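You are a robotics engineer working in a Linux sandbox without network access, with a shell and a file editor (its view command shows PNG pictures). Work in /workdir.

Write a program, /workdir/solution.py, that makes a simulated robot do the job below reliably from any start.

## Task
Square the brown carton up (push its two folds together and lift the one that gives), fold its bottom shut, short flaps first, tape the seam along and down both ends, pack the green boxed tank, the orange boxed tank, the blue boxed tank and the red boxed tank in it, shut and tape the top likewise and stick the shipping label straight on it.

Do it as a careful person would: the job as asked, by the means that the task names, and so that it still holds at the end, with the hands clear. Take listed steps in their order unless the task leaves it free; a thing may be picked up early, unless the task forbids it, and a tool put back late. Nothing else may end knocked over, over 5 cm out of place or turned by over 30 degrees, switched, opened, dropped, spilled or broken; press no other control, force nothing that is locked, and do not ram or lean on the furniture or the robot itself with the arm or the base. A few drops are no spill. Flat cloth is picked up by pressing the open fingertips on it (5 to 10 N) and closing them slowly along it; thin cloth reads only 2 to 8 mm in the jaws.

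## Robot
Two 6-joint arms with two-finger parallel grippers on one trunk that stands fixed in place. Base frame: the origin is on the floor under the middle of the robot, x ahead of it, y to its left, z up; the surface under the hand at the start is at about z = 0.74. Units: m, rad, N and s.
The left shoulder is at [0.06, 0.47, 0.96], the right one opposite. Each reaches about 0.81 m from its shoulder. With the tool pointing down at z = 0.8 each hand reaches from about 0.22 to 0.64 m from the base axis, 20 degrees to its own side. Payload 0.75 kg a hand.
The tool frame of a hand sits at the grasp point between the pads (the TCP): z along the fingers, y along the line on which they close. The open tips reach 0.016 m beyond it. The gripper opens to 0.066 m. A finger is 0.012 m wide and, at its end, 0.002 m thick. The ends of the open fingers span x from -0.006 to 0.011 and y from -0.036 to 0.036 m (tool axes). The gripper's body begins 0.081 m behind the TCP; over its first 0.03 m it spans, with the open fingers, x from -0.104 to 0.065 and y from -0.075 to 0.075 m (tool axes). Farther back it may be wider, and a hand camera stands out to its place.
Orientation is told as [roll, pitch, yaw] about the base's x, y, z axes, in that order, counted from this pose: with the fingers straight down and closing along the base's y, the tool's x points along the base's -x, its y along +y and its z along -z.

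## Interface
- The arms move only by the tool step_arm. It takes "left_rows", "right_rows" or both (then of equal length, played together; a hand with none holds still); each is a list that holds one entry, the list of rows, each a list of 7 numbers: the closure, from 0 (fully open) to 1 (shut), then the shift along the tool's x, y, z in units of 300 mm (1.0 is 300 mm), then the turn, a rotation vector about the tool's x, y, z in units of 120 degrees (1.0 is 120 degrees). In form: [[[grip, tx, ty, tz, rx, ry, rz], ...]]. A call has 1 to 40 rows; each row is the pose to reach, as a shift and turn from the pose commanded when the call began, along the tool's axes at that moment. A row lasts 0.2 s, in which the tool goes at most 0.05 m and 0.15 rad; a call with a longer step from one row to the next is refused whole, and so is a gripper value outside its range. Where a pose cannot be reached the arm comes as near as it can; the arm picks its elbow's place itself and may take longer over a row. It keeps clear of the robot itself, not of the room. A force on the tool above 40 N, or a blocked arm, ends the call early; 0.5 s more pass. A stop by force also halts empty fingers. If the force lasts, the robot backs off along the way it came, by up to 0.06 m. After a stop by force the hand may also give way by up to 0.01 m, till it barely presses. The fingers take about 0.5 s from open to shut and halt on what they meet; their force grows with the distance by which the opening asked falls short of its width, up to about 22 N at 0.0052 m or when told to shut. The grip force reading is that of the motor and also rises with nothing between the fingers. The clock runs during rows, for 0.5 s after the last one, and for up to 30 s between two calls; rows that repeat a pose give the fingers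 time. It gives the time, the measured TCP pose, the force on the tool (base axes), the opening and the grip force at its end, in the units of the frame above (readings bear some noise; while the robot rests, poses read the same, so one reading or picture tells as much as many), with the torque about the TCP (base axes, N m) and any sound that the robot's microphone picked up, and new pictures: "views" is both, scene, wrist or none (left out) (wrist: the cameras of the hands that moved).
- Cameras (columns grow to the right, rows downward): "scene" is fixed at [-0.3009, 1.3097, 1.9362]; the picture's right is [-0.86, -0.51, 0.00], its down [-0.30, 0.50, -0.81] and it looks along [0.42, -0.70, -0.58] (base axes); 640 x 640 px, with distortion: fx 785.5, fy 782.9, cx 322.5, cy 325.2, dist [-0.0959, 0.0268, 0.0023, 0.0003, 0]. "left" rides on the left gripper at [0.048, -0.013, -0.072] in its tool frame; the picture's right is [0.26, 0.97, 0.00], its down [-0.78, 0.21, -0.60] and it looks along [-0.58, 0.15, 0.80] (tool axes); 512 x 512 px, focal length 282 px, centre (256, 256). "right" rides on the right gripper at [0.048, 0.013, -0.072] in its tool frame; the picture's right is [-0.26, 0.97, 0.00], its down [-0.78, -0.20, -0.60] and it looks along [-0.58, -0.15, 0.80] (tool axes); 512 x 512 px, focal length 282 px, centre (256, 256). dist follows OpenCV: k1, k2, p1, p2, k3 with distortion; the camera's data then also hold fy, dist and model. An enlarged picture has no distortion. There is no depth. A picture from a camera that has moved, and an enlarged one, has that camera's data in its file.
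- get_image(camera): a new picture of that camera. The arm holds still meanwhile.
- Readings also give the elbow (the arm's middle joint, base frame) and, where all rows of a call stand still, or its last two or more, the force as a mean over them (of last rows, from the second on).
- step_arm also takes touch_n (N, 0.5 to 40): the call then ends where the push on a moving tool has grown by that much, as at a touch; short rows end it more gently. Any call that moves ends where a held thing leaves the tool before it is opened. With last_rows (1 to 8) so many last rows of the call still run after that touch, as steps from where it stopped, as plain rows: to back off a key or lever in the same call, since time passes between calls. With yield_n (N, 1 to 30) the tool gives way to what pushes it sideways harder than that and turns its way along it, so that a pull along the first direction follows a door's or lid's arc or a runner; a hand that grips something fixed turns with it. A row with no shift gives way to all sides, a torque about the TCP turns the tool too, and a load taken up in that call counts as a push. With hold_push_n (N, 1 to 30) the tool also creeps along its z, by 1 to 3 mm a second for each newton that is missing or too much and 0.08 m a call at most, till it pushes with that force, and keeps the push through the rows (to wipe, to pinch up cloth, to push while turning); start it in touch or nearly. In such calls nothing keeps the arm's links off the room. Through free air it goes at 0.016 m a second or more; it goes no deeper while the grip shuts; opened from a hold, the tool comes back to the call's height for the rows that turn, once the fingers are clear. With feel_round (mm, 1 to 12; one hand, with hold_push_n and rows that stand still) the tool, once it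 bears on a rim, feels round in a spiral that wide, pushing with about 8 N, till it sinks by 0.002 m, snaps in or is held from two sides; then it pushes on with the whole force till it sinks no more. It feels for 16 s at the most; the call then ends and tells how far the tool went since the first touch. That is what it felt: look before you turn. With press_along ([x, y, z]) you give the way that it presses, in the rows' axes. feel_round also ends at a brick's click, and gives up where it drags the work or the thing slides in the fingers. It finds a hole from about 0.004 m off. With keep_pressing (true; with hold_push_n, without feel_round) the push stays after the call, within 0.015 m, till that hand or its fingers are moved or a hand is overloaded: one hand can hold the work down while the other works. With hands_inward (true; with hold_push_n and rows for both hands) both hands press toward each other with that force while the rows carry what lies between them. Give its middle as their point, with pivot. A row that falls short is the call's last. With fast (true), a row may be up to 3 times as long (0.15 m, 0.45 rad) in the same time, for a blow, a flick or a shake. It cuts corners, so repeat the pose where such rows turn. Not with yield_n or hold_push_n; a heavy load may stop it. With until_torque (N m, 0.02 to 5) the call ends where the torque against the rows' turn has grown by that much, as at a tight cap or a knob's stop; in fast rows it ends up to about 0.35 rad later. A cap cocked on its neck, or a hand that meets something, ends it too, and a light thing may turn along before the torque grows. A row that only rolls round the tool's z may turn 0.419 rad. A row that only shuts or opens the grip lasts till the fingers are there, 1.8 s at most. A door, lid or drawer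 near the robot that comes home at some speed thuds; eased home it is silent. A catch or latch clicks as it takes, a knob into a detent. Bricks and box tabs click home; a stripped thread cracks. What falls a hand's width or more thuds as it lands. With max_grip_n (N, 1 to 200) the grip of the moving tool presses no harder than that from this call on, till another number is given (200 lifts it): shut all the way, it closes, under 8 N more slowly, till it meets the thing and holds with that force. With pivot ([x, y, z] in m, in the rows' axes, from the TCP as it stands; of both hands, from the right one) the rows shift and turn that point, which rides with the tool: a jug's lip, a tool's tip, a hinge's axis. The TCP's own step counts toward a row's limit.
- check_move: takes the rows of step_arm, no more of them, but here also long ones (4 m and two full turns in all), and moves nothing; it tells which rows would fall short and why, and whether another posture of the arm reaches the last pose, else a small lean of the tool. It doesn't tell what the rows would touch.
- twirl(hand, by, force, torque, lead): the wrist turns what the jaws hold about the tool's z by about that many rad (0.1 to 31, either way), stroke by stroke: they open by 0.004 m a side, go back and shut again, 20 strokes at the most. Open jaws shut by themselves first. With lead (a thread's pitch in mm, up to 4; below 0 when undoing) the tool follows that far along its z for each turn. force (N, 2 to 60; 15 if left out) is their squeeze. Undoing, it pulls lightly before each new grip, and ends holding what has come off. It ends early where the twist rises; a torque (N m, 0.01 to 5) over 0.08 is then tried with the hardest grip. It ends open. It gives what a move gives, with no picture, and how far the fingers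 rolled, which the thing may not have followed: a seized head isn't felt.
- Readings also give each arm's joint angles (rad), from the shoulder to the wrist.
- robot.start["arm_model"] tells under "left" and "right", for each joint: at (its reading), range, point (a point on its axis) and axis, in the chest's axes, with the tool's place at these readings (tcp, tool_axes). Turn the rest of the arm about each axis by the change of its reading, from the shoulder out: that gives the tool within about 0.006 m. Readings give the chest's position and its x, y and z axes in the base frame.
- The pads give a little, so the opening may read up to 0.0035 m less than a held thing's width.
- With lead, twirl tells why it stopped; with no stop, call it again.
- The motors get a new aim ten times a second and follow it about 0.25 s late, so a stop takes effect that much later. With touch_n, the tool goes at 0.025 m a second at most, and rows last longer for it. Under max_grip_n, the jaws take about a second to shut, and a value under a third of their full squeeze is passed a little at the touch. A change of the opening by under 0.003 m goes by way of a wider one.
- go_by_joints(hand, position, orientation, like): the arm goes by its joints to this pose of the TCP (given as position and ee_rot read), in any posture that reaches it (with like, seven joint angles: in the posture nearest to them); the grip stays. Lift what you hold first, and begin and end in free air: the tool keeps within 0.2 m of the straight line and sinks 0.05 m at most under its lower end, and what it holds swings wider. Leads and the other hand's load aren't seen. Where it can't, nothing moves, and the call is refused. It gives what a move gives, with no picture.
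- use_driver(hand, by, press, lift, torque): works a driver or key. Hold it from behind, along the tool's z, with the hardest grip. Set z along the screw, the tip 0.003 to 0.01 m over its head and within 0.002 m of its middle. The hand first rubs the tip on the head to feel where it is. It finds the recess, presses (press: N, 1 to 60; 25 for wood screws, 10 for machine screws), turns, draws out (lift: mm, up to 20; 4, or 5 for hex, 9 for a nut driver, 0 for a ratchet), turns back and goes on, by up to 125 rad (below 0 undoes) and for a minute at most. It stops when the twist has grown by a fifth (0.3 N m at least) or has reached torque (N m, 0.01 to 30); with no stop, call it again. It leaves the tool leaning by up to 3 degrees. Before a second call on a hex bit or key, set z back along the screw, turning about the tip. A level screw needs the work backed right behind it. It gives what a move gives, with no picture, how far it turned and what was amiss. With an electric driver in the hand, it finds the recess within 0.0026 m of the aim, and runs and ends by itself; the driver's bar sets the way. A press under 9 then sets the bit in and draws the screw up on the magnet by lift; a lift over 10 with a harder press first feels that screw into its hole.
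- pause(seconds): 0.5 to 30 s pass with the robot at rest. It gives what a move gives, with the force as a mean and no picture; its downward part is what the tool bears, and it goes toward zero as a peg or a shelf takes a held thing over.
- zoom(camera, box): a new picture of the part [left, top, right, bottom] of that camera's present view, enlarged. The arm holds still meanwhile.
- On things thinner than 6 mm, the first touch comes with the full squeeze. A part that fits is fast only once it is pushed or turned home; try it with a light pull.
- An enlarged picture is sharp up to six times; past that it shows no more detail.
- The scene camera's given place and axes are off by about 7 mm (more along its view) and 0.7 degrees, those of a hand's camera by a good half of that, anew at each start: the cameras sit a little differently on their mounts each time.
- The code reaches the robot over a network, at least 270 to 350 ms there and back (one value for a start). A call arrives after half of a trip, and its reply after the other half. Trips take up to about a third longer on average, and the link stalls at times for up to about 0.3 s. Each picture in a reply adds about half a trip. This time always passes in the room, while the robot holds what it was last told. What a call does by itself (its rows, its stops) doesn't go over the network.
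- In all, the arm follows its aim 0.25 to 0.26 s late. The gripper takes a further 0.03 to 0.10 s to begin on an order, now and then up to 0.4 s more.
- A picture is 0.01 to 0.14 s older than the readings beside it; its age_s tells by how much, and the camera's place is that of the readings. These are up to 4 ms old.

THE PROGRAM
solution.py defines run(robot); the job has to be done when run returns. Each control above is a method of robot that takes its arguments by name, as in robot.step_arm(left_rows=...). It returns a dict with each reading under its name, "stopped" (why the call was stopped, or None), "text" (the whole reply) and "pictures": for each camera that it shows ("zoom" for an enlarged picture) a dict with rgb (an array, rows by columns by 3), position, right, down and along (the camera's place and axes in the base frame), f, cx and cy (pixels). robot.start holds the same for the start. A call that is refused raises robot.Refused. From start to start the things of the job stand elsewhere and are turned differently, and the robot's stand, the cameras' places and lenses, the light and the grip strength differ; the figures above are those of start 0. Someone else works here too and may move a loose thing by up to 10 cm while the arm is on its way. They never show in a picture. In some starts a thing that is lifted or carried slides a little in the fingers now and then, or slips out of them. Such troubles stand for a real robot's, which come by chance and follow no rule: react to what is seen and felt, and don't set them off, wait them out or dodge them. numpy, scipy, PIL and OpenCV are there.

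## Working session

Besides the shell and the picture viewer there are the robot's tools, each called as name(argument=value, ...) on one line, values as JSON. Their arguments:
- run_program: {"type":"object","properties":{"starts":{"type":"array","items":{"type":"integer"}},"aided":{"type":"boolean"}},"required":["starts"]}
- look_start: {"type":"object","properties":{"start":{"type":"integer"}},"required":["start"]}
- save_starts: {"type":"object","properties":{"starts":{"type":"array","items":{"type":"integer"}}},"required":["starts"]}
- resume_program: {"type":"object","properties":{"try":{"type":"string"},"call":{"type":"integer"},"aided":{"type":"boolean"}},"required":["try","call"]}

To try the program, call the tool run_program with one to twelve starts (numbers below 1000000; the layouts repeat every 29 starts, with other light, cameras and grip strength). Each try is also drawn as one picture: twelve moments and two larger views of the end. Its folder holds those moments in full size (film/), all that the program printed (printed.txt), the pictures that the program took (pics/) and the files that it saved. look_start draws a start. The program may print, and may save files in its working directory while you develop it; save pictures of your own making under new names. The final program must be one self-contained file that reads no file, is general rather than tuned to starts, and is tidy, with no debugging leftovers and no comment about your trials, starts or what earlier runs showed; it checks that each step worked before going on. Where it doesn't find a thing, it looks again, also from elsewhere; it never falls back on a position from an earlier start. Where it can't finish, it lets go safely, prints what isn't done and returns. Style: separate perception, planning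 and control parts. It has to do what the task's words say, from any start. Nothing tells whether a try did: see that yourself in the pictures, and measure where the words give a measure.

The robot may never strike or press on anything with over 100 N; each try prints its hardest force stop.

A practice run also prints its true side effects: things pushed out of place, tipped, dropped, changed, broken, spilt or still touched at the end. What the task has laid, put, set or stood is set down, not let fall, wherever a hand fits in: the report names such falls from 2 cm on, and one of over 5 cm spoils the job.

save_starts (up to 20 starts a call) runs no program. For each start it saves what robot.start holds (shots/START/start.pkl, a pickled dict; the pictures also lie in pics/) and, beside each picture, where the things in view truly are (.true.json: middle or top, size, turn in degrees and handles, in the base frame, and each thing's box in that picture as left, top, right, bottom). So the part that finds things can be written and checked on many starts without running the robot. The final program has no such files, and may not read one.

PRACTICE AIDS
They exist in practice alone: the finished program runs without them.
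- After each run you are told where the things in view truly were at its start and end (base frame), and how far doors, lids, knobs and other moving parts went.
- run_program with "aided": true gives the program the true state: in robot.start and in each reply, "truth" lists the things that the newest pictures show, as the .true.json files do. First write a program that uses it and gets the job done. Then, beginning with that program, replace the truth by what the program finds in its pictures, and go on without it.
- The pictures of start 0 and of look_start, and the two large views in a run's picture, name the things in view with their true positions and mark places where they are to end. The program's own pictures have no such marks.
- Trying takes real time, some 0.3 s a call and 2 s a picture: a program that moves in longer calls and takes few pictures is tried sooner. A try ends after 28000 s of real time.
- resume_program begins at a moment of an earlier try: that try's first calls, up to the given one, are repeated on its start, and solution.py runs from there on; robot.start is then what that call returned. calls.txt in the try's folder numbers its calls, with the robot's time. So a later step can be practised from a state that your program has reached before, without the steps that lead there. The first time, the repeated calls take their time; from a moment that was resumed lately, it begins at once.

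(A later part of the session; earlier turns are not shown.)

```bash
cd /workdir && ls && wc -l src/*.py && cat src/6_control.py
```

```text
camview.py
dry.py
ed.py
exp
last.sh
loc.py
mk.py
mk.sh
mont.py
old
pics
runs
shots
show_truth.py
sim
solution.py
src
start0
two.sh
v.py
viz.py
  209 src/1_geometry.py
  100 src/2_things.py
  317 src/3_perception.py
  132 src/4_travel.py
  281 src/5_plans.py
  314 src/6_control.py
  572 src/7_job.py
 1925 total


# ======================================================================
# Control: the arms
# ======================================================================

STIFFNESS = np.array([62, 240, 210, 78, 37, 12.0])               # N m / rad
SAG_STIFFNESS = np.array([43, 380, 330, 60, 150, 30])            # the same, against the arm's own weight
FRICTION_PLAY = np.array([0.003, 0.011, 0.009, 0.001, 0.0, 0.003])  # rad by which friction holds a joint back
TORQUE_NOISE = np.array([0.25, 2.5, 1.8, 0.1, 0.06, 0.04])       # N m that friction may hide
LINK_MASSES = ((1, 0.79, (0.02, 0, 0.2)), (2, 0.73, (0, 0, 0.186)), (5, 0.72, (-0.008, 0, 0.1)))
PAD_GIVE = 0.0005                                                # m / N by which a held tool gives in the jaws
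STRAY = np.array([0.008, 0.012, 0.025])                          # m by which a stroke is corrected at most
ROW_TIME, ROW_SHIFT, ROW_TURN, ROW_JOINT, CALL_ROWS = 0.2, 0.0495, 0.148, 0.3, 40


class Trouble(Exception):
    """A step can't be done."""


def joint_torques(frames, point, force, last=5):
    """Joint torques caused by a force at a point of link `last`."""
    torques = np.zeros(6)
    for j in range(last + 1):
        torques[j] = np.cross(point - frames[j][:3, 3], force) @ (frames[j][:3, :3] @ JOINT_AXIS[j])
    return torques


class Arm:
    """One arm: what it reads, where it truly is, and what to command to get it somewhere."""

    def __init__(self, hand, reply):
        self.hand = hand
        self.zero = np.zeros(6)             # true minus read joint angles
        self.mount = CAMERA_MOUNT[hand]
        self.gain = np.ones(3)              # undoes the colour cast of its camera
        self.play = FRICTION_PLAY.copy()
        self.side = np.zeros(6)             # the way each joint moved last
        self.trim = np.zeros(6)             # learnt correction of the command
        self.load = (0.0, np.zeros(3))      # mass held and its centre in the tool frame
        self.cargo = np.zeros((0, 4))       # spheres that cover what it holds
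        self.push = np.zeros(3)             # force that the tool is to exert
        self.point = np.zeros(3)            # where it exerts that, in the tool frame
        self.opening = FULL_OPENING
        self.read(reply)
        self.aim = self.q.copy()
        self.command = forward(hand, self.reading)
        self.unsure = True                  # the commanded pose is only an estimate

    def read(self, reply):
        self.reading = joints_from_reading(self.hand, reply[self.hand + "_joint angles"])
        self.width = reply[self.hand + "_width"]

    def recalibrate(self, zero, mount):
        self.aim, self.zero, self.mount = self.aim + zero - self.zero, zero, mount

    def carry(self, grip=np.eye(4), spheres=np.zeros((0, 4)), mass=0.0, centre=np.zeros(3), point=np.zeros(3)):
        """Note what the hand holds; `grip` is the tool's pose in that thing's frame."""
        self.load, self.point = (mass, apply(inverse(grip), centre)), apply(inverse(grip), point)
        self.cargo = np.c_[apply(inverse(grip), spheres[:, :3]), spheres[:, 3]]

    @property
    def q(self):
        return self.reading + self.zero

    @property
    def tool(self):
        return forward(self.hand, self.q)

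    @property
    def goal(self):
        return forward(self.hand, self.aim)

    @property
    def tip(self):
        return apply(self.tool, TIP)

    def spheres(self, qs, laden=True):
        return arm_spheres(self.hand, qs, np.vstack([hand_spheres(self.hand, self.width), *[self.cargo] * laden]))

    def lead(self, q, push):
        """By how much the commanded angles have to lead for the joints to bear the weights and a push."""
        frames = link_frames(self.hand, q)
        own = sum(joint_torques(frames, apply(frames[link], centre), -9.81 * mass * EZ, link)
                  for link, mass, centre in LINK_MASSES)
        outer = joint_torques(frames, apply(frames[-1], self.load[1]), 9.81 * self.load[0] * EZ)
        outer += joint_torques(frames, apply(frames[-1], self.point), push)
        return outer / STIFFNESS - own / SAG_STIFFNESS

    def command_for(self, q, side, push):
        return forward(self.hand, q - self.zero + self.lead(q, push) + side * self.play + self.trim)

    def pressing(self, directions):
        """The force (N) that the joints' give shows along the z axis of `directions`, and the give there (m / N).

        Little force is expected along the x axis.
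        """
        frames = link_frames(self.hand, self.q)
        given = nearest_posture(self.hand, self.command, self.reading)[0] - self.reading - self.lead(self.q, 0 * EZ)
        levers = np.array([joint_torques(frames, apply(frames[-1], self.point), way) for way in directions.T])
        weighed = levers / TORQUE_NOISE ** 2
        force = np.linalg.solve(weighed @ levers.T + np.diag([1, 0.01, 0.01]), weighed @ (given * STIFFNESS))
        return force[2], levers[2] ** 2 @ (1 / STIFFNESS)

    def rows_for(self, tools, push):
        """(joint aim, friction side, command) for each wanted tool pose."""
        q, side, rows = self.aim, self.side, []
        for tool in tools:
            after, spare = nearest_posture(self.hand, tool, q)
            if spare < -0.004 or joint_room(after) < 0:
                raise Trouble(f"the {self.hand} hand can't reach where it has to go")
            side = np.clip(side + (after - q) / 0.002, -1, 1)
            q = after
            rows.append((q, side, self.command_for(q, side, push)))
        return rows

    def encode(self, commands):
        """The robot's rows for a list of commanded poses."""
        closure = float(1 - self.opening / FULL_OPENING)
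        return [[closure, *(offset_of(inverse(self.command) @ command) / np.repeat([0.3, 120 * DEG], 3)).tolist()] for command in commands]

    def arrive(self, aim, side, command):
        """Note a reached row; with the wrist nearly straight the robot may have chosen its other posture."""
        self.aim, self.side, self.command = nearest_posture(self.hand, forward(self.hand, aim), self.q)[0], side, command

    def cut_short(self, why):
        """Take over the commanded pose that the robot has set after a call that ended early."""
        self.command = self.command_for(self.q, np.zeros(6), self.push / 2) if "left the tool" in why else forward(self.hand, self.reading)
        self.aim, self.unsure = self.q, True


class Rig:
    """Both arms and the cameras."""

    def __init__(self, robot):
        self.robot = robot
        self.arms = {hand: Arm(hand, robot.start) for hand in HANDS}
        self.slips = 0
        self.sounds = ""

    def __getitem__(self, hand):
        return self.arms[hand]

    def take(self, reply):
        for arm in self.arms.values():
            arm.read(reply)
        self.sounds += str(reply.get("heard") or "")
        return reply

    def wait(self, seconds):
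        self.take(self.robot.pause(seconds=seconds))

    def beside(self, hand, laden=True):
        """The spheres that cover the other arm."""
        other = self[OTHER[hand]]
        centres, radii = other.spheres([other.q], laden)
        return centres[0], radii

    def picture(self, hand):
        return Picture(self.robot.get_image(camera=hand)["pictures"][hand], self[hand], self.beside(hand, laden=False))

    def set_jaws(self, **openings):
        if any(self[hand].opening != width for hand, width in openings.items()):
            self.move({}, opening=openings)

    def jump(self, hand, tool, like=None):
        """Go by the joints; afterwards the commanded pose is known exactly."""
        arm = self[hand]
        q = postures(hand, tool)[0][0] if like is None else nearest_posture(hand, tool, like)[0]
        arm.trim, arm.push = np.zeros(6), np.zeros(3)
        side = np.clip(arm.side + (q - arm.aim) / 0.002, -1, 1)
        command = arm.command_for(q, side, arm.push)
        self.take(self.robot.go_by_joints(hand=hand, position=command[:3, 3].tolist(),
                                          orientation=rotation_to_reading(command[:3, :3]),
                                          like=joints_to_reading(hand, q)))
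        arm.aim, arm.side, arm.command, arm.unsure = q, side, command, False

    def sync(self, *hands):
        """In free air, make sure of the commanded poses."""
        for arm in map(self.arms.get, hands):
            if arm.unsure:
                self.jump(arm.hand, arm.goal, like=arm.aim)

    def travel(self, hand, tool, blocks, **options):
        """Take a hand to a pose round the blocks and the other arm."""
        self.sync(hand)
        arm, beside = self[hand], self.beside(hand)
        both, spare = postures(hand, tool)
        corners = None if spare < -0.004 else plan_travel(arm.aim, both[0], lambda qs: gaps_to(*arm.spheres(qs), blocks, beside))
        if corners is None:
            raise Trouble(f"there is no free way for the {hand} hand")
        arm.trim = np.zeros(6)
        self.move({hand: joint_path(hand, corners)}, **{"speed": 0.24, "spin": 0.72, "push": {hand: 0 * EZ}, **options})

    def move(self, paths, speed=0.2, spin=0.65, opening=None, push=None, rest=0, **options):
        """Lead the hands through their lists of tool poses, in step. Returns why it stopped, or None."""
        paths = {hand: [path] if isinstance(path, np.ndarray) else list(path) for hand, path in paths.items()}
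        for hand, width in (opening or {}).items():
            self[hand].opening = width
            paths.setdefault(hand, [self[hand].goal] * max(map(len, paths.values()), default=1))
        tools = sample_paths({hand: [self[hand].goal] + path for hand, path in paths.items()}, speed, spin)
        rows = {}
        for hand, path in tools.items():
            arm = self[hand]
            wanted = np.asarray((push or {}).get(hand, arm.push), float)
            rows[hand] = arm.rows_for(path, wanted)
            rows[hand] += rows[hand][-1:] * rest
            arm.push = wanted
        return self.play(rows, options)

    def split(self, rows):
        """Cut rows that are longer than the robot takes."""
        out = {hand: [] for hand in rows}
        last = {hand: (self[hand].aim, None, self[hand].command) for hand in rows}
        for step in zip(*rows.values()):
            step = dict(zip(rows, step))
            gaps = np.array([(*apart(last[hand][2], row[2]), np.abs(row[0] - last[hand][0]).max()) for hand, row in step.items()])
            parts = int((gaps / [ROW_SHIFT, ROW_TURN, ROW_JOINT]).max()) + 1
            for hand, (q, side, command) in step.items():
                before, _, commanded = last[hand]
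                out[hand] += [(before + share * (q - before), side, blend(commanded, command, share))
                              for share in np.linspace(0, 1, parts + 1)[1:]]
            last = step
        return out

    def play(self, rows, options):
        """Send rows, call by call. A slip of what is held is noted, and the rows go on."""
        while any(rows.values()):
            rows = self.split(rows)
            part = {hand: all_rows[:CALL_ROWS] for hand, all_rows in rows.items()}
            arguments = {hand + "_rows": [self[hand].encode([row[2] for row in some])] for hand, some in part.items()}
            reply = self.take(self.robot.step_arm(**arguments, **options))
            stopped, done = reply["stopped"], CALL_ROWS
            for hand, some in part.items():
                if stopped or "out of reach" in reply["text"]:
                    self[hand].cut_short(stopped or "")
                else:
                    self[hand].arrive(*some[-1])
            if "out of reach" in reply["text"]:
                raise Trouble("a hand can't reach where it has to go")
            if stopped and "left the tool" in stopped:
                self.slips += 1
                done = int(re.search(r"row (\d+)|$", stopped).group(1) or CALL_ROWS)
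            elif stopped:
                raise Trouble(stopped)
            rows = {hand: all_rows[done:] or all_rows[-1:] * bool(stopped) for hand, all_rows in rows.items()}
        return None

    def push(self, forces, rest=2):
        self.move({hand: self[hand].goal for hand in forces}, push=forces, rest=rest)

    def shift(self, offsets, **options):
        self.move({hand: shifted(self[hand].goal, offset) for hand, offset in offsets.items()}, **options)

    def squeeze(self, force, rows, rise=0.0):
        """Let the robot itself press both hands toward each other, while the left one's aim rises. True if it was overloaded."""
        arguments = {}
        for hand, arm in self.arms.items():
            commands = [shifted(arm.command, (hand == "left") * share * rise * EZ) for share in np.linspace(0, 1, rows)]
            arguments[hand + "_rows"] = [arm.encode(commands)]
            arm.command, arm.unsure = commands[-1], True
        stopped = self.take(self.robot.step_arm(**arguments, hold_push_n=force, hands_inward=True))["stopped"]
        if stopped:
            for arm in self.arms.values():
                arm.cut_short(stopped)
        return bool(stopped)

    def stroke(self, hand, tools, directions, force, run_out=()):
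        """Lead the working point over a surface, pressing along the z axis of `directions`, and on over its edge.

        A stretch at whose end it pressed too little or had strayed is gone over again.
        """
        arm, offset = self[hand], np.zeros(3)

        def go(path):
            self.move({hand: [shifted(tool, directions @ offset) for tool in path]}, speed=0.04, push={hand: force * directions[:, 2]})

        for stretch in zip(tools[:1] + tools, tools):
            for attempt in range(7):
                go(stretch if attempt else stretch[1:])
                felt, give = arm.pressing(directions)
                miss = (apply(stretch[1], arm.point) - apply(arm.tool, arm.point)) @ directions
                offset = np.clip(offset + 0.6 * np.r_[miss[:2], (force - felt) * (give + PAD_GIVE)], -STRAY, STRAY)
                if felt > 0.4 * force + 1.6 and (attempt > 1 or np.abs(miss[:2]).max() < 0.008):
                    break
            else:
                raise Trouble("the roller doesn't bear on the carton")
        if run_out:
            go(run_out)

    def settle(self, *hands, within=0.0012, tries=3):
        """In free air, bring the hands onto their goals by the readings."""
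        for _ in range(tries):
            off = [hand for hand in hands if apart(self[hand].tool, self[hand].goal)[0] > within]
            if not off:
                return
            for arm in map(self.arms.get, off):
                short = arm.aim - arm.q
                arm.trim = arm.trim + short
                arm.side = np.where(np.abs(short) > 0.002, np.sign(short), arm.side)
            self.move({hand: self[hand].goal for hand in off})


def sample_paths(paths, speed, spin):
    """One pose a row for each hand, at an even pace along paths with equally many corners."""
    times = [0.0]
    for k in range(1, len(next(iter(paths.values())))):
        gaps = np.array([apart(path[k - 1], path[k]) for path in paths.values()])
        times.append(times[-1] + (gaps / [speed, spin]).max() + 1e-6)
    count = int(np.ceil(times[-1] / ROW_TIME))
    places = np.interp(np.linspace(0, times[-1], count + 1)[1:], times, np.arange(len(times)))
    legs = np.minimum(places.astype(int), len(times) - 2)
    return {hand: [blend(path[k], path[k + 1], place - k) for k, place in zip(legs, places)]
            for hand, path in paths.items()}
```

```bash
cd /workdir && cat src/7_job.py
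```

```text
# ======================================================================
# Control: the steps of the job
# ======================================================================

SURVEY_VIEWS = np.array([(120, 45, 0.38, -100), (-10, 40, 0.37, 0), (10, 40, 0.4, -150), (40, 40, 0.4, -130),
                         (55, 40, 0.4, 90), (100, 40, 0.36, 90)])
NO_PUSH = {hand: np.zeros(3) for hand in HANDS}
LONG_FLAPS, SHORT_FLAPS = np.array([0, 2]), np.array([1, 3])      # the upper ones, the left hand's first


class Bench:
    """The robot with what it knows of the things on the table, and its ways of looking for them."""

    def __init__(self, robot):
        self.rig = Rig(robot)
        self.edge = 0.24
        self.flaps = np.zeros(8)            # the angles (degrees) at which the carton's flaps are expected
        self.places = {}
        self.obstacles = {"unknown": [block((0.2, -0.6, TABLE), (0.8, 0.55, TABLE + 0.06))]}

    def note(self, name, frame, extents=None):
        self.places[name] = frame
        self.obstacles[name] = [block(*extent, frame) for extent in extents or EXTENTS[name]]

    def note_carton(self, frame, parts):
        corners = np.vstack([part for _, part in parts])
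        self.note("carton", frame, [(corners.min(axis=0), corners.max(axis=0))])

    def note_standing_carton(self, frame, form=None):
        form = np.r_[0, self.flaps * DEG] if form is None else form
        self.note_carton(frame, carton_parts(np.r_[form[0], np.maximum(form[1:], 0)]))
        self.obstacles["flaps"] = [block_of(apply(frame, corners))
                                   for (_, corners), angle in zip(carton_parts(form)[1::3], self.flaps) if angle <= 0]

    def blocks(self, *without):
        return furniture(self.edge) + [one for name, own in self.obstacles.items() if name not in without for one in own]

    def travel(self, tools, *without, **options):
        for hand, tool in tools.items():
            self.rig.travel(hand, tool, self.blocks(*without), **options)

    def park(self, *hands):
        self.travel({hand: PARKED[hand] for hand in hands})

    def look(self, hands, target, dip, distance, aside=0, azimuth=None, spin=0):
        """Pictures of a target; each hand looks from its own side, or so many degrees aside of that."""
        there = []
        for hand in hands:
            away = np.subtract(target, SHOULDER[hand])
            wish = (np.arctan2(away[1], away[0]) / DEG + aside if azimuth is None else azimuth, dip, distance, spin)
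            tool = vantage(hand, np.array(target), np.array(wish), self.blocks(), self.rig.beside(hand))
            if tool is not None:
                self.travel({hand: tool}, rest=1)
                there.append(hand)
        return [self.rig.picture(hand) for hand in there]

    def find(self, name, model, hands, dip, distance, middle=np.zeros(3), **options):
        """Look for a thing round its last known place, from one side after another."""
        near, pictures = self.places[name], []
        for aside, further in ((0, 0), (30, 0.06), (-30, 0.06), (0, 0.14)):
            pictures = pictures[-2:] + self.look(hands, apply(near, middle), dip, distance + further, aside)
            seen = locate(model, near, pictures, radius=0.13 + further, **options)
            if seen.good:
                return seen
        raise Trouble(f"the {name} {'tank ' * (name in TANK_PAINTS)}isn't to be seen")

    def find_lying_carton(self, angle):
        seen = self.find("carton", lying_parts, HANDS, 45, 0.4, np.array([0, -0.08, 0.02]), form=[angle * DEG], unsure=[0.2])
        self.note_carton(seen.frame, lying_parts(seen.form))
        return seen.frame, seen.form[0] / DEG

    def find_carton(self, hands=HANDS):
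        unsure = np.r_[0.1, np.repeat([0.15, 0.03], 4) * (self.flaps < 90)]
        seen = self.find("carton", carton_parts, hands, 38, 0.42, form=np.r_[0, self.flaps * DEG], unsure=unsure)
        self.note_standing_carton(seen.frame, seen.form)
        return seen

    def seam_is_taped(self):
        carton = self.places["carton"]
        pictures = (self.look(["left"], apply(carton, (0, 0.08, 0.04)), 40, 0.28, azimuth=-55)
                    + self.look(["right"], apply(carton, (0, -0.1, 0.03)), 35, 0.26, azimuth=100, spin=90))
        carton = locate(carton_parts, carton, pictures, form=np.r_[0, self.flaps * DEG], unsure=np.r_[0.1, np.zeros(8)], radius=0.03).frame
        return untaped_spots(shifted(carton, OUTSIDE[2] * EZ), pictures) == 0

    def survey(self):
        """Calibrate the arms on the flat carton and find all things."""
        rig, middle, pictures = self.rig, np.array([0.44, -0.06, TABLE]), []
        self.park("right")
        for hand, side in SIDE.items():
            own = [picture for azimuth, dip, distance, spin in SURVEY_VIEWS
                   for picture in self.look([hand], middle, dip, distance, azimuth=-side * azimuth, spin=-side * spin)]
            rig[hand].gain = colour_gain([picture.raw for picture in own])
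            pictures += own
            self.park(hand)
        calibrate(rig.arms, pictures, {}, [40])
        flat = next(search(flat_parts(()), pose(middle + 0.06 * EY), 0.18, 0.5, pictures))
        flat = calibrate(rig.arms, pictures, {"carton": (flat_parts(()), flat)}, [40, 18])[0]["carton"]
        things = {"carton": (flat_parts(()), flat)}
        areas = {"left": pose((0.46, flat[1, 3] + 0.29, TABLE + TANK[2] / 2)), "right": pose((0.53, flat[1, 3] - 0.4, TABLE + GUN_HEIGHT))}
        wide = {hand: [picture for aside in (-25, 25) for picture in self.look([hand], area[:3, 3], 55, 0.38, aside)]
                for hand, area in areas.items()}
        wanted = [(paint, tank_parts(paint), "left", areas["left"], {"swing": 1.47}) for paint in TANK_PAINTS]
        wanted += [("gun", gun_parts, "right", areas["right"], {}),
                   ("label", label_parts, "right", pose((0.6, -0.48, TABLE + LABEL_HEIGHT)), {"context": feeder_parts})]
        for name, model, hand, near, options in wanted:
            self.places[name], seen = near, locate(model, near, wide[hand], radius=0.2, **options)
            seen = seen if seen.good else self.find(name, model, [hand], 55, 0.36, **options)
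            things[name] = model(())[::2], seen.frame
        frames, agreeing = calibrate(rig.arms, pictures + wide["left"] + wide["right"], things, [10, 6])
        if min(agreeing.values()) < 7:
            raise Trouble("the arms can't be calibrated on what the cameras show")
        self.edge, self.obstacles = table_edge(pictures), {}
        self.note_carton(frames.pop("carton"), flat_parts(()))
        for name, frame in frames.items():
            self.note(name, frame)


def slide_flat_carton(bench):
    """Drag the flat carton to where there is room at both of its folds."""
    rig, start = bench.rig, bench.places["carton"]
    end = roomy_place(start, bench.edge, bench.blocks("carton")[1:])
    if np.all(np.less(apart(start, end), (0.008, 0.04))):
        return
    ys, tops = (0.07, -0.2), np.array([0.007, 0.009])
    bench.travel(on_flat(start, ys, tops + 0.03))
    rig.move(on_flat(start, ys, tops), speed=0.03)
    rig.push({hand: -5 * EZ for hand in HANDS})
    rig.move(paths([on_flat(blend(start, end, share), ys, tops) for share in (0.5, 1)]), speed=0.04, spin=0.2)
    rig.move(on_flat(end, ys, tops + 0.04), speed=0.06, push=NO_PUSH)
    bench.note_carton(end, flat_parts(()))


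def folds_held(rig, frame):
    """Whether the flat carton is still between the fingertips."""
    return (rig["left"].tip - rig["right"].tip) @ frame[:3, 1] > LONG + SHORT - 0.004


def push_folds(bench, frame, force):
    """Push the two folds together till the right one gives. Returns the tips' heights on the table, or None if one slid off."""
    rig, ys, closed = bench.rig, AT_FOLDS, (0.135, -0.276)
    bench.travel(on_flat(frame, (0.1, -0.27), (0.05, 0.05)))
    rig.move(paths([on_flat(frame, y, (z, z)) for y, z in (((0.1, -0.27), 0.016), (ys, 0.014), (ys, 0.006))]), speed=0.05)
    rig.settle(*HANDS)
    rig.move(on_flat(frame, ys, (0, 0)), speed=0.01, push={hand: -5 * EZ for hand in HANDS})
    heights = np.clip([rig[hand].tip[2] - TABLE for hand in HANDS], -0.004, 0.003)
    rig.move(on_flat(frame, ys, heights + (0.0005, 0.0015)), push=NO_PUSH)
    rig.move(on_flat(frame, closed, heights + (0.0005, 0.0015)), speed=0.03)
    rig.push(inward(frame[:3, 1], 8), rest=0)
    rig.move(on_flat(frame, closed, heights + (0.0005, 0.019)), speed=0.03)
    for stage in ((16, 5, 0.002), (22, 5, 0.002), (force, 12, 0), (7, 14, -0.004)):
        if folds_held(rig, frame) and rig.squeeze(*stage):
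            frame = between_tips(frame, rig["left"].tip, rig["right"].tip)
            rig.move(paths([on_flat(frame, (0.135, y), heights + (0.0005, z))
                            for y, z in ((-0.303, 0.019), (-0.303, 0.008), (-0.28, 0.008))]), speed=0.03, push=NO_PUSH)
            rig.push(inward(frame[:3, 1], 8))
            break
    return heights if folds_held(rig, frame) else None


def lift_fold(bench, frame, force):
    """Make a fold give, raise it and let it sink to where it stays."""
    rig, along, heights = bench.rig, frame[:3, 1], push_folds(bench, frame, force)
    frame = between_tips(frame, rig["left"].tip, rig["right"].tip)
    if heights is not None:
        rig.move(paths([lifting_fold(frame, heights, angle) for angle in (11, 15, 20, 25)]), speed=0.06, push=inward(along, 9))
        frames = [shifted(frame, -0.004 * k * along) for k in range(1, 6)]
        rig.move(paths([lifting_fold(frame, heights, angle) for frame, angle in zip(frames, range(35, 76, 10))]),
                 speed=0.06, push=inward(along, 2))
        frame = frames[-1]
        rig.move(paths([lifting_fold(frame, heights, angle, 0.004) for angle in range(67, 26, -10)]
                       + [lifting_fold(frame, heights, 27, 0.025)]), speed=0.08, push=NO_PUSH)
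    rig.shift({"left": 0.06 * EZ + 0.005 * along, "right": 0.04 * EZ}, push=NO_PUSH)
    bench.note_carton(frame, lying_parts([22 * DEG]))


def stand_up(bench, frame, angle):
    """Take the opened carton by its folds, stand it on its top flaps and bend it past square so that it stays square."""
    rig, along = bench.rig, frame[:3, 1]
    loose = lying_cradles(frame, angle + 3, (0.006, 0.02))
    bench.travel({hand: shifted(tool, 0.045 * EZ) for hand, tool in loose.items()})
    rig.move({hand: shifted(tool, 0.01 * EZ) for hand, tool in loose.items()})
    rig.move(loose, speed=0.02)
    rig.move(lying_cradles(frame, angle + 10), speed=0.04, push=inward(along, 4))
    for opened, dip, *gaps in ((50, 50, 0.066, 0.06), (68, 25, 0.05, 0.04), (76, 15, 0.04, 0.04), (84, 15, 0.052, 0.052), (92, 15, 0.066, 0.066)):
        rig.move(rocked_cradles(frame, opened, dip, gaps), speed=0.08, spin=0.5, opening=dict(zip(HANDS, gaps)), push=inward(along, 3))
    start, place = frame @ pose((0, -0.08, 0)), (np.clip(bench.edge + 0.12, 0.39, 0.45), -0.05)
    end = pose((*place, TABLE), start[:3, :3])
    rolling = ((94, 5, 0.2), (98, 30, 0.22), (104, 60, 0.22), (109, 85, 0.175), (111, 90, 0.15), (113, 90, 0.131))
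    rig.move(paths([rolled_cradles(shifted(blend(start, end, roll / 90), height * EZ), opened, roll) for opened, roll, height in rolling]),
             speed=0.1, spin=0.6, push=inward(along, 4))
    middle = spot((*place, 92), TABLE + 0.13)
    rig.move(paths([rolled_cradles(blend(shifted(end, 0.131 * EZ), middle, share), 113 + 17 * share, 90) for share in (0.5, 1)]),
             speed=0.05, push=inward(middle[:3, 1], 4))
    rig.move(paths([rolled_cradles(spot((*place, azimuth), TABLE + 0.13), opened, 90, back)
                    for opened, azimuth, back in ((115, 98, 0), (100, 102, 0), (90, 102, 0), (90, 102, 0.045))]), speed=0.04, push=NO_PUSH)
    bench.note_standing_carton(spot((*place, 70), TABLE + LONG_HINGE + FLAP))


def shift_carton(bench, seen, place):
    """Slide the standing carton between the fingertips to a place, or half the way if it has far to turn."""
    rig, start, end = bench.rig, seen.frame, spot(place, seen.frame[2, 3])
    end = blend(start, end, 1 if apart(start, end)[1] < 48 * DEG else 0.5)
    holds = plan_shift(start, end, bench.blocks("carton", "flaps"), bench.obstacles["flaps"])
    force = 8 if bench.flaps[4:].any() else 6       # walls with open flaps at both ends are weaker

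    def go(share, push, speed=0.08, **where):
        frame = blend(start, end, share)
        rig.move({hand: on_wall(frame, hold, **where) for hand, hold in holds.items()}, speed=speed, spin=0.4,
                 push=inward(frame[:3, :3] @ heading(holds["left"][0] * DEG), push))

    rig.set_jaws(left=FULL_OPENING, right=FULL_OPENING)
    bench.travel({hand: on_wall(start, hold, 0.02) for hand, hold in holds.items()})
    go(0, 0, 0.04)
    go(0, force)
    for share in np.linspace(0, 1, 2 + int(apart(start, end)[1] / 0.3))[1:]:
        go(share, force, rise=0.002)
    go(1, force, rise=-0.002)
    go(1, 0, 0.05, out=0.02)
    bench.note_standing_carton(end, seen.form)


def bring_carton(bench, place):
    """Have the carton stand at a place; returns its sighting there."""
    for _ in range(6):
        seen = bench.find_carton()
        if np.all(np.less(apart(seen.frame, spot(place, seen.frame[2, 3])), (0.012, 5 * DEG))):
            return seen
        shift_carton(bench, seen, place)
    raise Trouble("the carton doesn't stay where it is put")


def square_up(bench):
    clear_work_area(bench)
    for force in (26, 26, 28, 30, 30):
        slide_flat_carton(bench)
        lift_fold(bench, bench.find_lying_carton(2)[0], force)
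        frame, angle = bench.find_lying_carton(20)
        if angle > 13:
            break
    else:
        raise Trouble("neither fold gives")
    stand_up(bench, frame, angle)
    if abs(bench.find_carton().form[0]) > 12 * DEG:
        raise Trouble("the carton doesn't stay square")


def crease_short_flaps(bench):
    """Bend the upper short flaps in past level, so that they stay nearly flat."""
    rig, rim = bench.rig, shifted(bench.places["carton"], SHORT_HINGE * EZ)
    rig.set_jaws(left=FULL_OPENING, right=0 if faces_away(rim) else FULL_OPENING)
    bench.travel(on_short_flaps(rim, 0, 0.028))
    rig.move(paths([on_short_flaps(rim, *step) for step in ((0, 0.008), (20, 0.002), (45, 0))]), speed=0.05)
    rig.move(paths([on_short_flaps(rim, angle) for angle in (65, 85, 105, 126)]), speed=0.05, push={hand: -4 * EZ for hand in HANDS})
    rig.wait(7)
    rig.move(paths([on_short_flaps(rim, *step) for step in ((100, 0), (70, 0), (60, 0.01), (60, 0.07))]), speed=0.08, push=NO_PUSH)
    rig.set_jaws(right=FULL_OPENING)
    bench.flaps[SHORT_FLAPS] = 75


def fold_long_flaps(bench):
    """Fold the upper long flaps over the short ones, which the right hand holds down till the first one covers them."""
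    rig, seen = bench.rig, bring_carton(bench, WORK_SPOT)
    rim = shifted(seen.frame, SHORT_HINGE * EZ)
    angles = np.clip(seen.form[1 + LONG_FLAPS] / DEG - 2, bench.flaps[LONG_FLAPS], 20)
    left_way, right_way = (onto_long_edge(hand, rim, angle) for hand, angle in zip(HANDS, angles))
    rig.set_jaws(left=0)
    bench.travel({"right": over_seam(rim, 0, 0.11), "left": left_way[0]})
    rig.move({"right": over_seam(rim, 0, 0.01)}, speed=0.08)
    rig.move({"right": over_seam(rim, -0.003, -0.034)}, speed=0.03, push={"right": -3 * EZ})
    rig.move({"left": left_way[1:]}, speed=0.04)
    rig.move({"left": [on_long_edge("left", rim, angle) for angle in (31, 43)]}, speed=0.04, push={"left": -4 * EZ})
    rig.move({"right": [over_seam(rim, *step) for step in ((-0.008, -0.015), (-0.015, 0.01), (-0.025, 0.06, 75), (-0.04, 0.12, 70))]},
             speed=0.06, push={"right": 0 * EZ})
    rig.move({"left": [on_long_edge("left", rim, angle) for angle in (50, 60, 75, 90)]}, speed=0.05, opening={"right": 0})
    bench.travel({"right": right_way[0]})
    rig.move({"left": [on_long_edge("left", rim, angle) for angle in (75, 60, 45)]
              + [on_long_edge("left", rim, 45, 0.01), on_long_face(rim, 45, 0.02)]}, speed=0.08, push={"left": 0 * EZ})
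    rig.move({"left": [on_long_face(rim, angle) for angle in (45, 60, 75, 91)]}, speed=0.06, push={"left": -4 * EZ})
    rig.push({"left": -10 * EZ})
    rig.move({"right": right_way[1:]}, speed=0.04)
    rig.move({"right": [on_long_edge("right", rim, angle) for angle in (31, 43, 50, 60, 75, 90)]}, speed=0.045, push={"right": -4 * EZ})
    rig.wait(6)
    heights = [rig[hand].tip[2] - rim[2, 3] for hand in HANDS]
    rig.move({"right": [on_long_edge("right", rim, angle) for angle in (75, 60, 45)] + [on_long_edge("right", rim, 45, 0.04)]},
             speed=0.08, push={"right": 0 * EZ})
    rig.move({"left": [on_long_face(rim, angle) for angle in (75, 60, 45)] + [on_long_face(rim, 45, 0.03)]}, speed=0.08, push={"left": 0 * EZ})
    rig.set_jaws(left=FULL_OPENING, right=FULL_OPENING)
    bench.flaps[LONG_FLAPS] = 50
    if max(heights) > 0.025:
        raise Trouble("the flaps don't go down")


def take_gun(bench):
    """Grip the tape gun by its handle and raise it; returns the grip and the hand's way back."""
    rig = bench.rig
    for _ in range(5):
        rig.set_jaws(right=0.055)
        lying = bench.find("gun", gun_parts, ["right"], 62, 0.24).frame
        bench.note("gun", lying)
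        grip, descent, raising = plan_gun_grasp(lying)
        bench.travel({"right": descent[0]}, rest=1)
        seen = locate(gun_parts, lying, [rig.picture("right")])
        if seen.good and apart(seen.frame, lying)[0] > 0.012:
            bench.note("gun", seen.frame)
            continue
        rig.move({"right": descent[1]}, speed=0.06)
        rig.settle("right")
        rig.set_jaws(right=0)
        if abs(rig["right"].width - 0.022) < 0.004:
            rig["right"].carry(grip, GUN_SPHERES, GUN_MASS, GUN_CENTRE, ROLLER)
            way = [frame @ grip for frame in raising]
            rig.move({"right": way}, speed=0.1, spin=0.5)
            if rig["right"].width > 0.015:
                del bench.obstacles["gun"]
                return grip, (descent + way)[::-1]
            rig["right"].carry()
        rig.set_jaws(right=0.055)
        rig.shift({"right": 0.05 * EZ})
    raise Trouble("the tape gun can't be taken")


def put_gun_back(bench, way):
    rig = bench.rig
    bench.travel({"right": way[0]})
    rig.move({"right": way[:-1]}, speed=0.08, spin=0.5)
    rig["right"].carry()
    rig.move({"right": way[-2]})
    rig.set_jaws(right=0.045)
    rig.move({"right": way[-1]})
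    bench.note("gun", bench.places["gun"])
    rig.set_jaws(right=FULL_OPENING)


def seen_grip(bench, top, grip):
    """The gun sags in the jaws as it is raised: show it to the left camera, and return the grip as it is."""
    rig = bench.rig
    bench.travel({"right": gun_on(top, -0.17, 0.07, 110) @ grip})
    neck = rig["right"].tool @ inverse(grip) @ pose(GUN_NECK)
    for aside in (0, 15, -15):
        pictures = bench.look(["left"], apply(top, (0, -0.17, 0.08)), 25, 0.26, azimuth=yaw_of(top) / DEG - 90 + aside)
        seen = fit(held_gun_parts, neck, np.zeros(0), [0.006, 0.0005, 0.002, 0.01, 0.03, 0.004], pictures, (20, 14, 9, 5, 3, 2))
        if seen.good:
            return pose(GUN_NECK) @ inverse(seen.frame) @ rig["right"].tool
    raise Trouble("the tape gun isn't to be seen in the hand")


def run_tape(bench, top, planned):
    """Roll tape up the far end, along the seam and down the near end, and cut it."""
    rig, grip, (across, ahead, _) = bench.rig, seen_grip(bench, top, planned), top[:3, :3].T
    end, height = OUTSIDE[1] + ROLLER_RADIUS - 0.004, ROLLER_RADIUS - 0.002

    def tools(steps):
        return [gun_on(top, *step) @ grip for step in steps]

    def lead(*steps):
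        rig.move({"right": tools(steps)}, speed=0.05, push=NO_PUSH)

    def roll(way, force, steps, run_out=()):
        rig.stroke("right", tools(steps), axes(way, x=across), force, tools(run_out))

    bench.travel({"left": holding_down(top, -0.003, 0.075, 0.07)})
    lead((-0.185, 0.02, 130), (-0.17, -0.055, 143))
    rig.move({"left": holding_down(top, -0.003, 0.075, 0.025)}, speed=0.05)
    rig.move({"left": holding_down(top, -0.002, 0.075, 0)}, speed=0.03, opening={"left": 0.04}, push={"left": -14 * EZ})
    roll(ahead, 4.3, [(-end, z, 143) for z in (-0.055, -0.04, -0.023, -0.006)], [(-end, 0.002, 143)])
    lead((-end - 0.004, 0.015, 135), (-0.128, 0.022, 115), (-0.11, 0.018, 85))
    roll(-EZ, 6, [(y, height, 79) for y in (-0.109, -0.085, -0.055, -0.025)])
    rig.move({"left": holding_down(top, 0, 0.075, 0.04)}, speed=0.05, push=NO_PUSH, opening={"left": FULL_OPENING})
    bench.travel({"left": holding_down(top, 0.062, 0.025, 0.025, 50, -160)}, "carton")
    rig.move({"left": holding_down(top, 0.062, 0.025, 0, 50, -160)}, speed=0.03, push={"left": -12 * EZ})
    grip = blend(grip, planned, 0.3)
    roll(-EZ, 6, [(y, height, handle) for y, handle in ((-0.02, 79), (0.01, 78), (0.04, 77), (0.068, 73), (0.092, 66))],
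         [(0.108, height, 58), (0.118, height, 50)])
    lead((0.132, 0.016, 40), (end + 0.009, 0.01, 28), (end + 0.01, -0.012, 20))
    roll(-ahead, 4.3, [(end, z, np.interp(top[2, 3] + z, (0.79, 0.83), (27, 20))) for z in (-0.012, -0.025, -0.04, -0.053)])
    lead((end + 0.004, -0.055, 45), (end + 0.006, -0.055, 60), (end + 0.014, -0.055, 80))
    lead((0.2, -0.055, 60), (0.24, -0.055, 60))
    rig.shift({"left": 0.05 * EZ}, push=NO_PUSH)


def tape_seam(bench):
    """Tape the upper seam, and once more if the tape shows a gap."""
    for _ in range(3):
        carton = bring_carton(bench, WORK_SPOT).frame
        top = shifted(carton, OUTSIDE[2] * EZ)
        grip, way_back = take_gun(bench)
        run_tape(bench, top, grip)
        bench.flaps[:4] = 90
        bench.note_standing_carton(carton)
        bench.park("left")
        put_gun_back(bench, way_back)
        if bench.seam_is_taped():
            return
    raise Trouble("the tape doesn't cover the seam")


def shut_bottom(bench):
    crease_short_flaps(bench)
    fold_long_flaps(bench)


def turn_over(bench):
    """Lift the carton between the fingertips and turn it end over end onto its taped bottom."""
    rig, start = bench.rig, bring_carton(bench, TURN_SPOT).frame
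    end, dips = spot(PACK_SPOT, TABLE + OUTSIDE[2]), np.array([42, 50])

    def holds(frame, rise, tilt, roll=0, out=0.0):
        spin = about(apply(frame, rise * EZ), frame[:3, 0] * roll * DEG)
        return {hand: spin @ frame @ tip_at((side * (OUTSIDE[0] + out + 0.005 * sin(abs(dip))), 0, rise), pointing(90 + 90 * side, dip))
                for (hand, side), dip in zip(SIDE.items(), tilt * dips * cos(roll))}

    rig.set_jaws(left=FULL_OPENING, right=0.012)
    bench.travel(holds(start, -0.011, 1, out=0.02))
    rig.move(holds(start, -0.011, 1), speed=0.04, push=inward(start[:3, 0], 3))
    rig.push(inward(start[:3, 0], 8))
    rig.move(paths([holds(start, rise, tilt) for rise, tilt in ((0.02, 1), (0.06, 0.6), (0.1, 0.2))]), speed=0.06, spin=0.3)
    rig.move(paths([holds(start, 0.1, 0.2, roll) for roll in range(10, 181, 10)]), speed=0.06, spin=0.5)
    high = shifted(start, 0.089 * EZ)
    rig.move(paths([holds(blend(high, end, share), 0.011, min(1, 0.2 + share), 180) for share in np.linspace(0.1, 1, 10)]),
             speed=0.06, spin=0.3)
    rig.move(holds(end, 0.009, 1, 180, 0.02), speed=0.05, push=NO_PUSH)
    bench.flaps = np.roll(bench.flaps, 4)
    bench.note_standing_carton(end)
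    rig.set_jaws(right=FULL_OPENING)


def flare_long_flaps(bench, seen):
    """Bend the upper long flaps outward, both at once so that the carton stays put."""
    rig, behind = bench.rig, SHORT / 2 - FLAP * np.sin(seen.form[1 + LONG_FLAPS]) - 0.017
    rig.set_jaws(left=0, right=0)
    bench.travel(inside_long_flaps(seen.frame, behind, 0.1))
    rig.move(paths([inside_long_flaps(seen.frame, *step) for step in ((behind, 0.068), ((0.09, 0.09), 0.061), ((0.122, 0.122), 0.055))]), speed=0.04)
    rig.wait(5)
    rig.move(paths([inside_long_flaps(seen.frame, (0.085, 0.085), z) for z in (0.07, 0.11)]), speed=0.06)
    rig.set_jaws(left=FULL_OPENING, right=FULL_OPENING)
    bench.flaps[LONG_FLAPS] = -16
    bench.note_standing_carton(seen.frame)


def take_tank(bench, paint):
    """Take a tank with the left hand and lift it; returns the grip."""
    rig = bench.rig
    rig.set_jaws(left=FULL_OPENING)
    for _ in range(6):
        tool, grip = plan_tank_grasp(bench.places[paint], bench.blocks(paint)[1:])
        bench.travel({"left": shifted(tool, 0.07 * EZ)}, rest=1)
        seen = locate(tank_parts(paint), bench.places[paint], [rig.picture("left")], swing=1.47)
        seen = seen if seen.good else bench.find(paint, tank_parts(paint), ["left"], 52, 0.28, swing=1.47)
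        motion = seen.frame @ inverse(bench.places[paint])
        moved = np.any(np.greater(apart(seen.frame, bench.places[paint]), (0.012, 0.1)))
        bench.note(paint, seen.frame)
        if moved:
            continue
        tool = motion @ tool
        rig.move({"left": shifted(tool, 0.025 * EZ)}, speed=0.08)
        rig.settle("left")
        rig.move({"left": tool}, speed=0.04)
        rig.set_jaws(left=0)
        rig["left"].carry(grip, TANK_SPHERES, TANK_MASS)
        rig.shift({"left": 0.06 * EZ}, speed=0.08)
        if rig["left"].width > 0.035:
            del bench.obstacles[paint]
            return grip
        rig["left"].carry()
        rig.set_jaws(left=FULL_OPENING)
    raise Trouble(f"the {paint} tank can't be taken")


def set_tank_down(bench, paint, grip, place):
    rig, tool = bench.rig, place @ grip
    bench.travel({"left": shifted(tool, 0.06 * EZ)})
    rig.move({"left": tool}, speed=0.05)
    rig["left"].carry()
    rig.set_jaws(left=FULL_OPENING)
    rig.shift({"left": 0.06 * EZ}, speed=0.1)
    bench.note(paint, place)


def clear_work_area(bench):
    """Set tanks that lie where the carton will be worked on further to the left."""
    for paint in TANK_PAINTS:
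        if apply(bench.places[paint], box(-TANK / 2, TANK / 2))[:, 1].min() < WORK_AREA_END:
            pictures = [picture for aside in (-25, 25) for picture in bench.look(["left"], (0.44, 0.33, TABLE), 60, 0.38, aside)]
            grip = take_tank(bench, paint)
            near = level(bench.rig["left"].tool @ inverse(grip), TABLE + TANK[2] / 2)
            set_tank_down(bench, paint, grip, plan_set_down(grip, near, partial(bare_table, pictures), bench.blocks()[1:]))


def stow_tank(bench, grip, y, roll):
    """Set the held tank down in the carton."""
    rig, way = bench.rig, way_into(bench.find_carton(["right"]).frame, grip, y, roll)
    bench.travel({"left": way[0]})
    rig.move({"left": way[1:3]}, speed=0.08)
    rig.settle("left")
    rig.move({"left": way[3]}, speed=0.04)
    rig["left"].carry()
    rig.set_jaws(left=0.064 if roll else 0.058)
    rig.move({"left": way[2]}, speed=0.05)
    rig.move({"left": way[1::-1]}, speed=0.12)


def pack(bench):
    """Stand the tanks side by side across the carton, the outer ones first."""
    flare_long_flaps(bench, bring_carton(bench, PACK_SPOT))
    bench.park("right")
    for paint, berth in zip(TANK_PAINTS, BERTHS):
        stow_tank(bench, take_tank(bench, paint), *berth)
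    bench.look(["left"], bench.places["carton"][:3, 3], 80, 0.3, azimuth=-90, spin=180)


def shut_top(bench):
    bring_carton(bench, WORK_SPOT)
    crease_short_flaps(bench)
    fold_long_flaps(bench)


def stick_label(bench):
    rig = bench.rig
    top = shifted(bring_carton(bench, WORK_SPOT).frame, OUTSIDE[2] * EZ)
    label = bench.find("label", label_parts, ["right"], 60, 0.18, context=feeder_parts).frame
    bench.note("label", label)
    place = label_place(top)
    swing, pitch = plan_pinch(label, place, bench.blocks("label", "carton"))
    rig.set_jaws(right=0.016)
    bench.travel({"right": pinch(label, -0.075, 0, pitch, swing)})
    rig.settle("right")
    rig.picture("right")
    rig.move({"right": pinch(label, -0.045, 0, pitch, swing)}, speed=0.03)
    rig.settle("right")
    rig.set_jaws(right=0)
    rig.move({"right": [pinch(label, x, z, pitch, swing) for x, z in ((-0.05, 0.02), (-0.06, 0.06), (-0.07, 0.14))]}, speed=0.05)
    rig["right"].carry(pinch(np.eye(4), -0.045, 0, 0, swing), LABEL_SPHERES)
    bench.travel({"right": pinch(place, -0.03, 0.09, 15, swing)})
    rig.picture("right")
    rig.picture("left")
    rig.settle("right")
    rig.move({"right": [pinch(place, *step, swing) for step in ((-0.032, 0.05, 15), (-0.044, 0.025, 20), (-0.048, 0.007, 28))]}, speed=0.03)
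    rig["right"].carry()

    def press(y):
        rig.move({"left": [holding_down(top, -0.0415, y, z) for z in (0.012, 0)]}, speed=0.04)
        rig.push({"left": -8 * EZ})

    rig.set_jaws(left=0.04)
    bench.travel({"left": holding_down(top, -0.0415, 0.04, 0.03)})
    for y in (0.045, 0.015, -0.01, -0.03, -0.048):
        press(y)
        if y == 0.015:
            rig.set_jaws(right=0.006)
            rig.move({"right": pinch(place, -0.08, 0.009, 28, swing)}, speed=0.02)
            rig.move({"right": pinch(place, -0.14, 0.06, 28, swing)})
        rig.shift({"left": 0.015 * EZ}, push={"left": 0 * EZ})
    rig.shift({"left": 0.04 * EZ})
    rig.set_jaws(left=FULL_OPENING, right=FULL_OPENING)
    bench.find_carton()


STEPS = (("finding the things", Bench.survey), ("squaring the carton up", square_up), ("folding the bottom shut", shut_bottom),
         ("taping the bottom", tape_seam), ("turning the carton over", turn_over), ("packing the tanks", pack),
         ("folding the top shut", shut_top), ("taping the top", tape_seam), ("sticking the label on", stick_label))


def run(robot):
    bench = Bench(robot)
    for done, (_, step) in enumerate(STEPS):
        try:
            step(bench)
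        except (Trouble, robot.Refused) as trouble:
            print(f"Stopped: {trouble}. Not done: {', '.join(name for name, _ in STEPS[done:])}.")
            break
```

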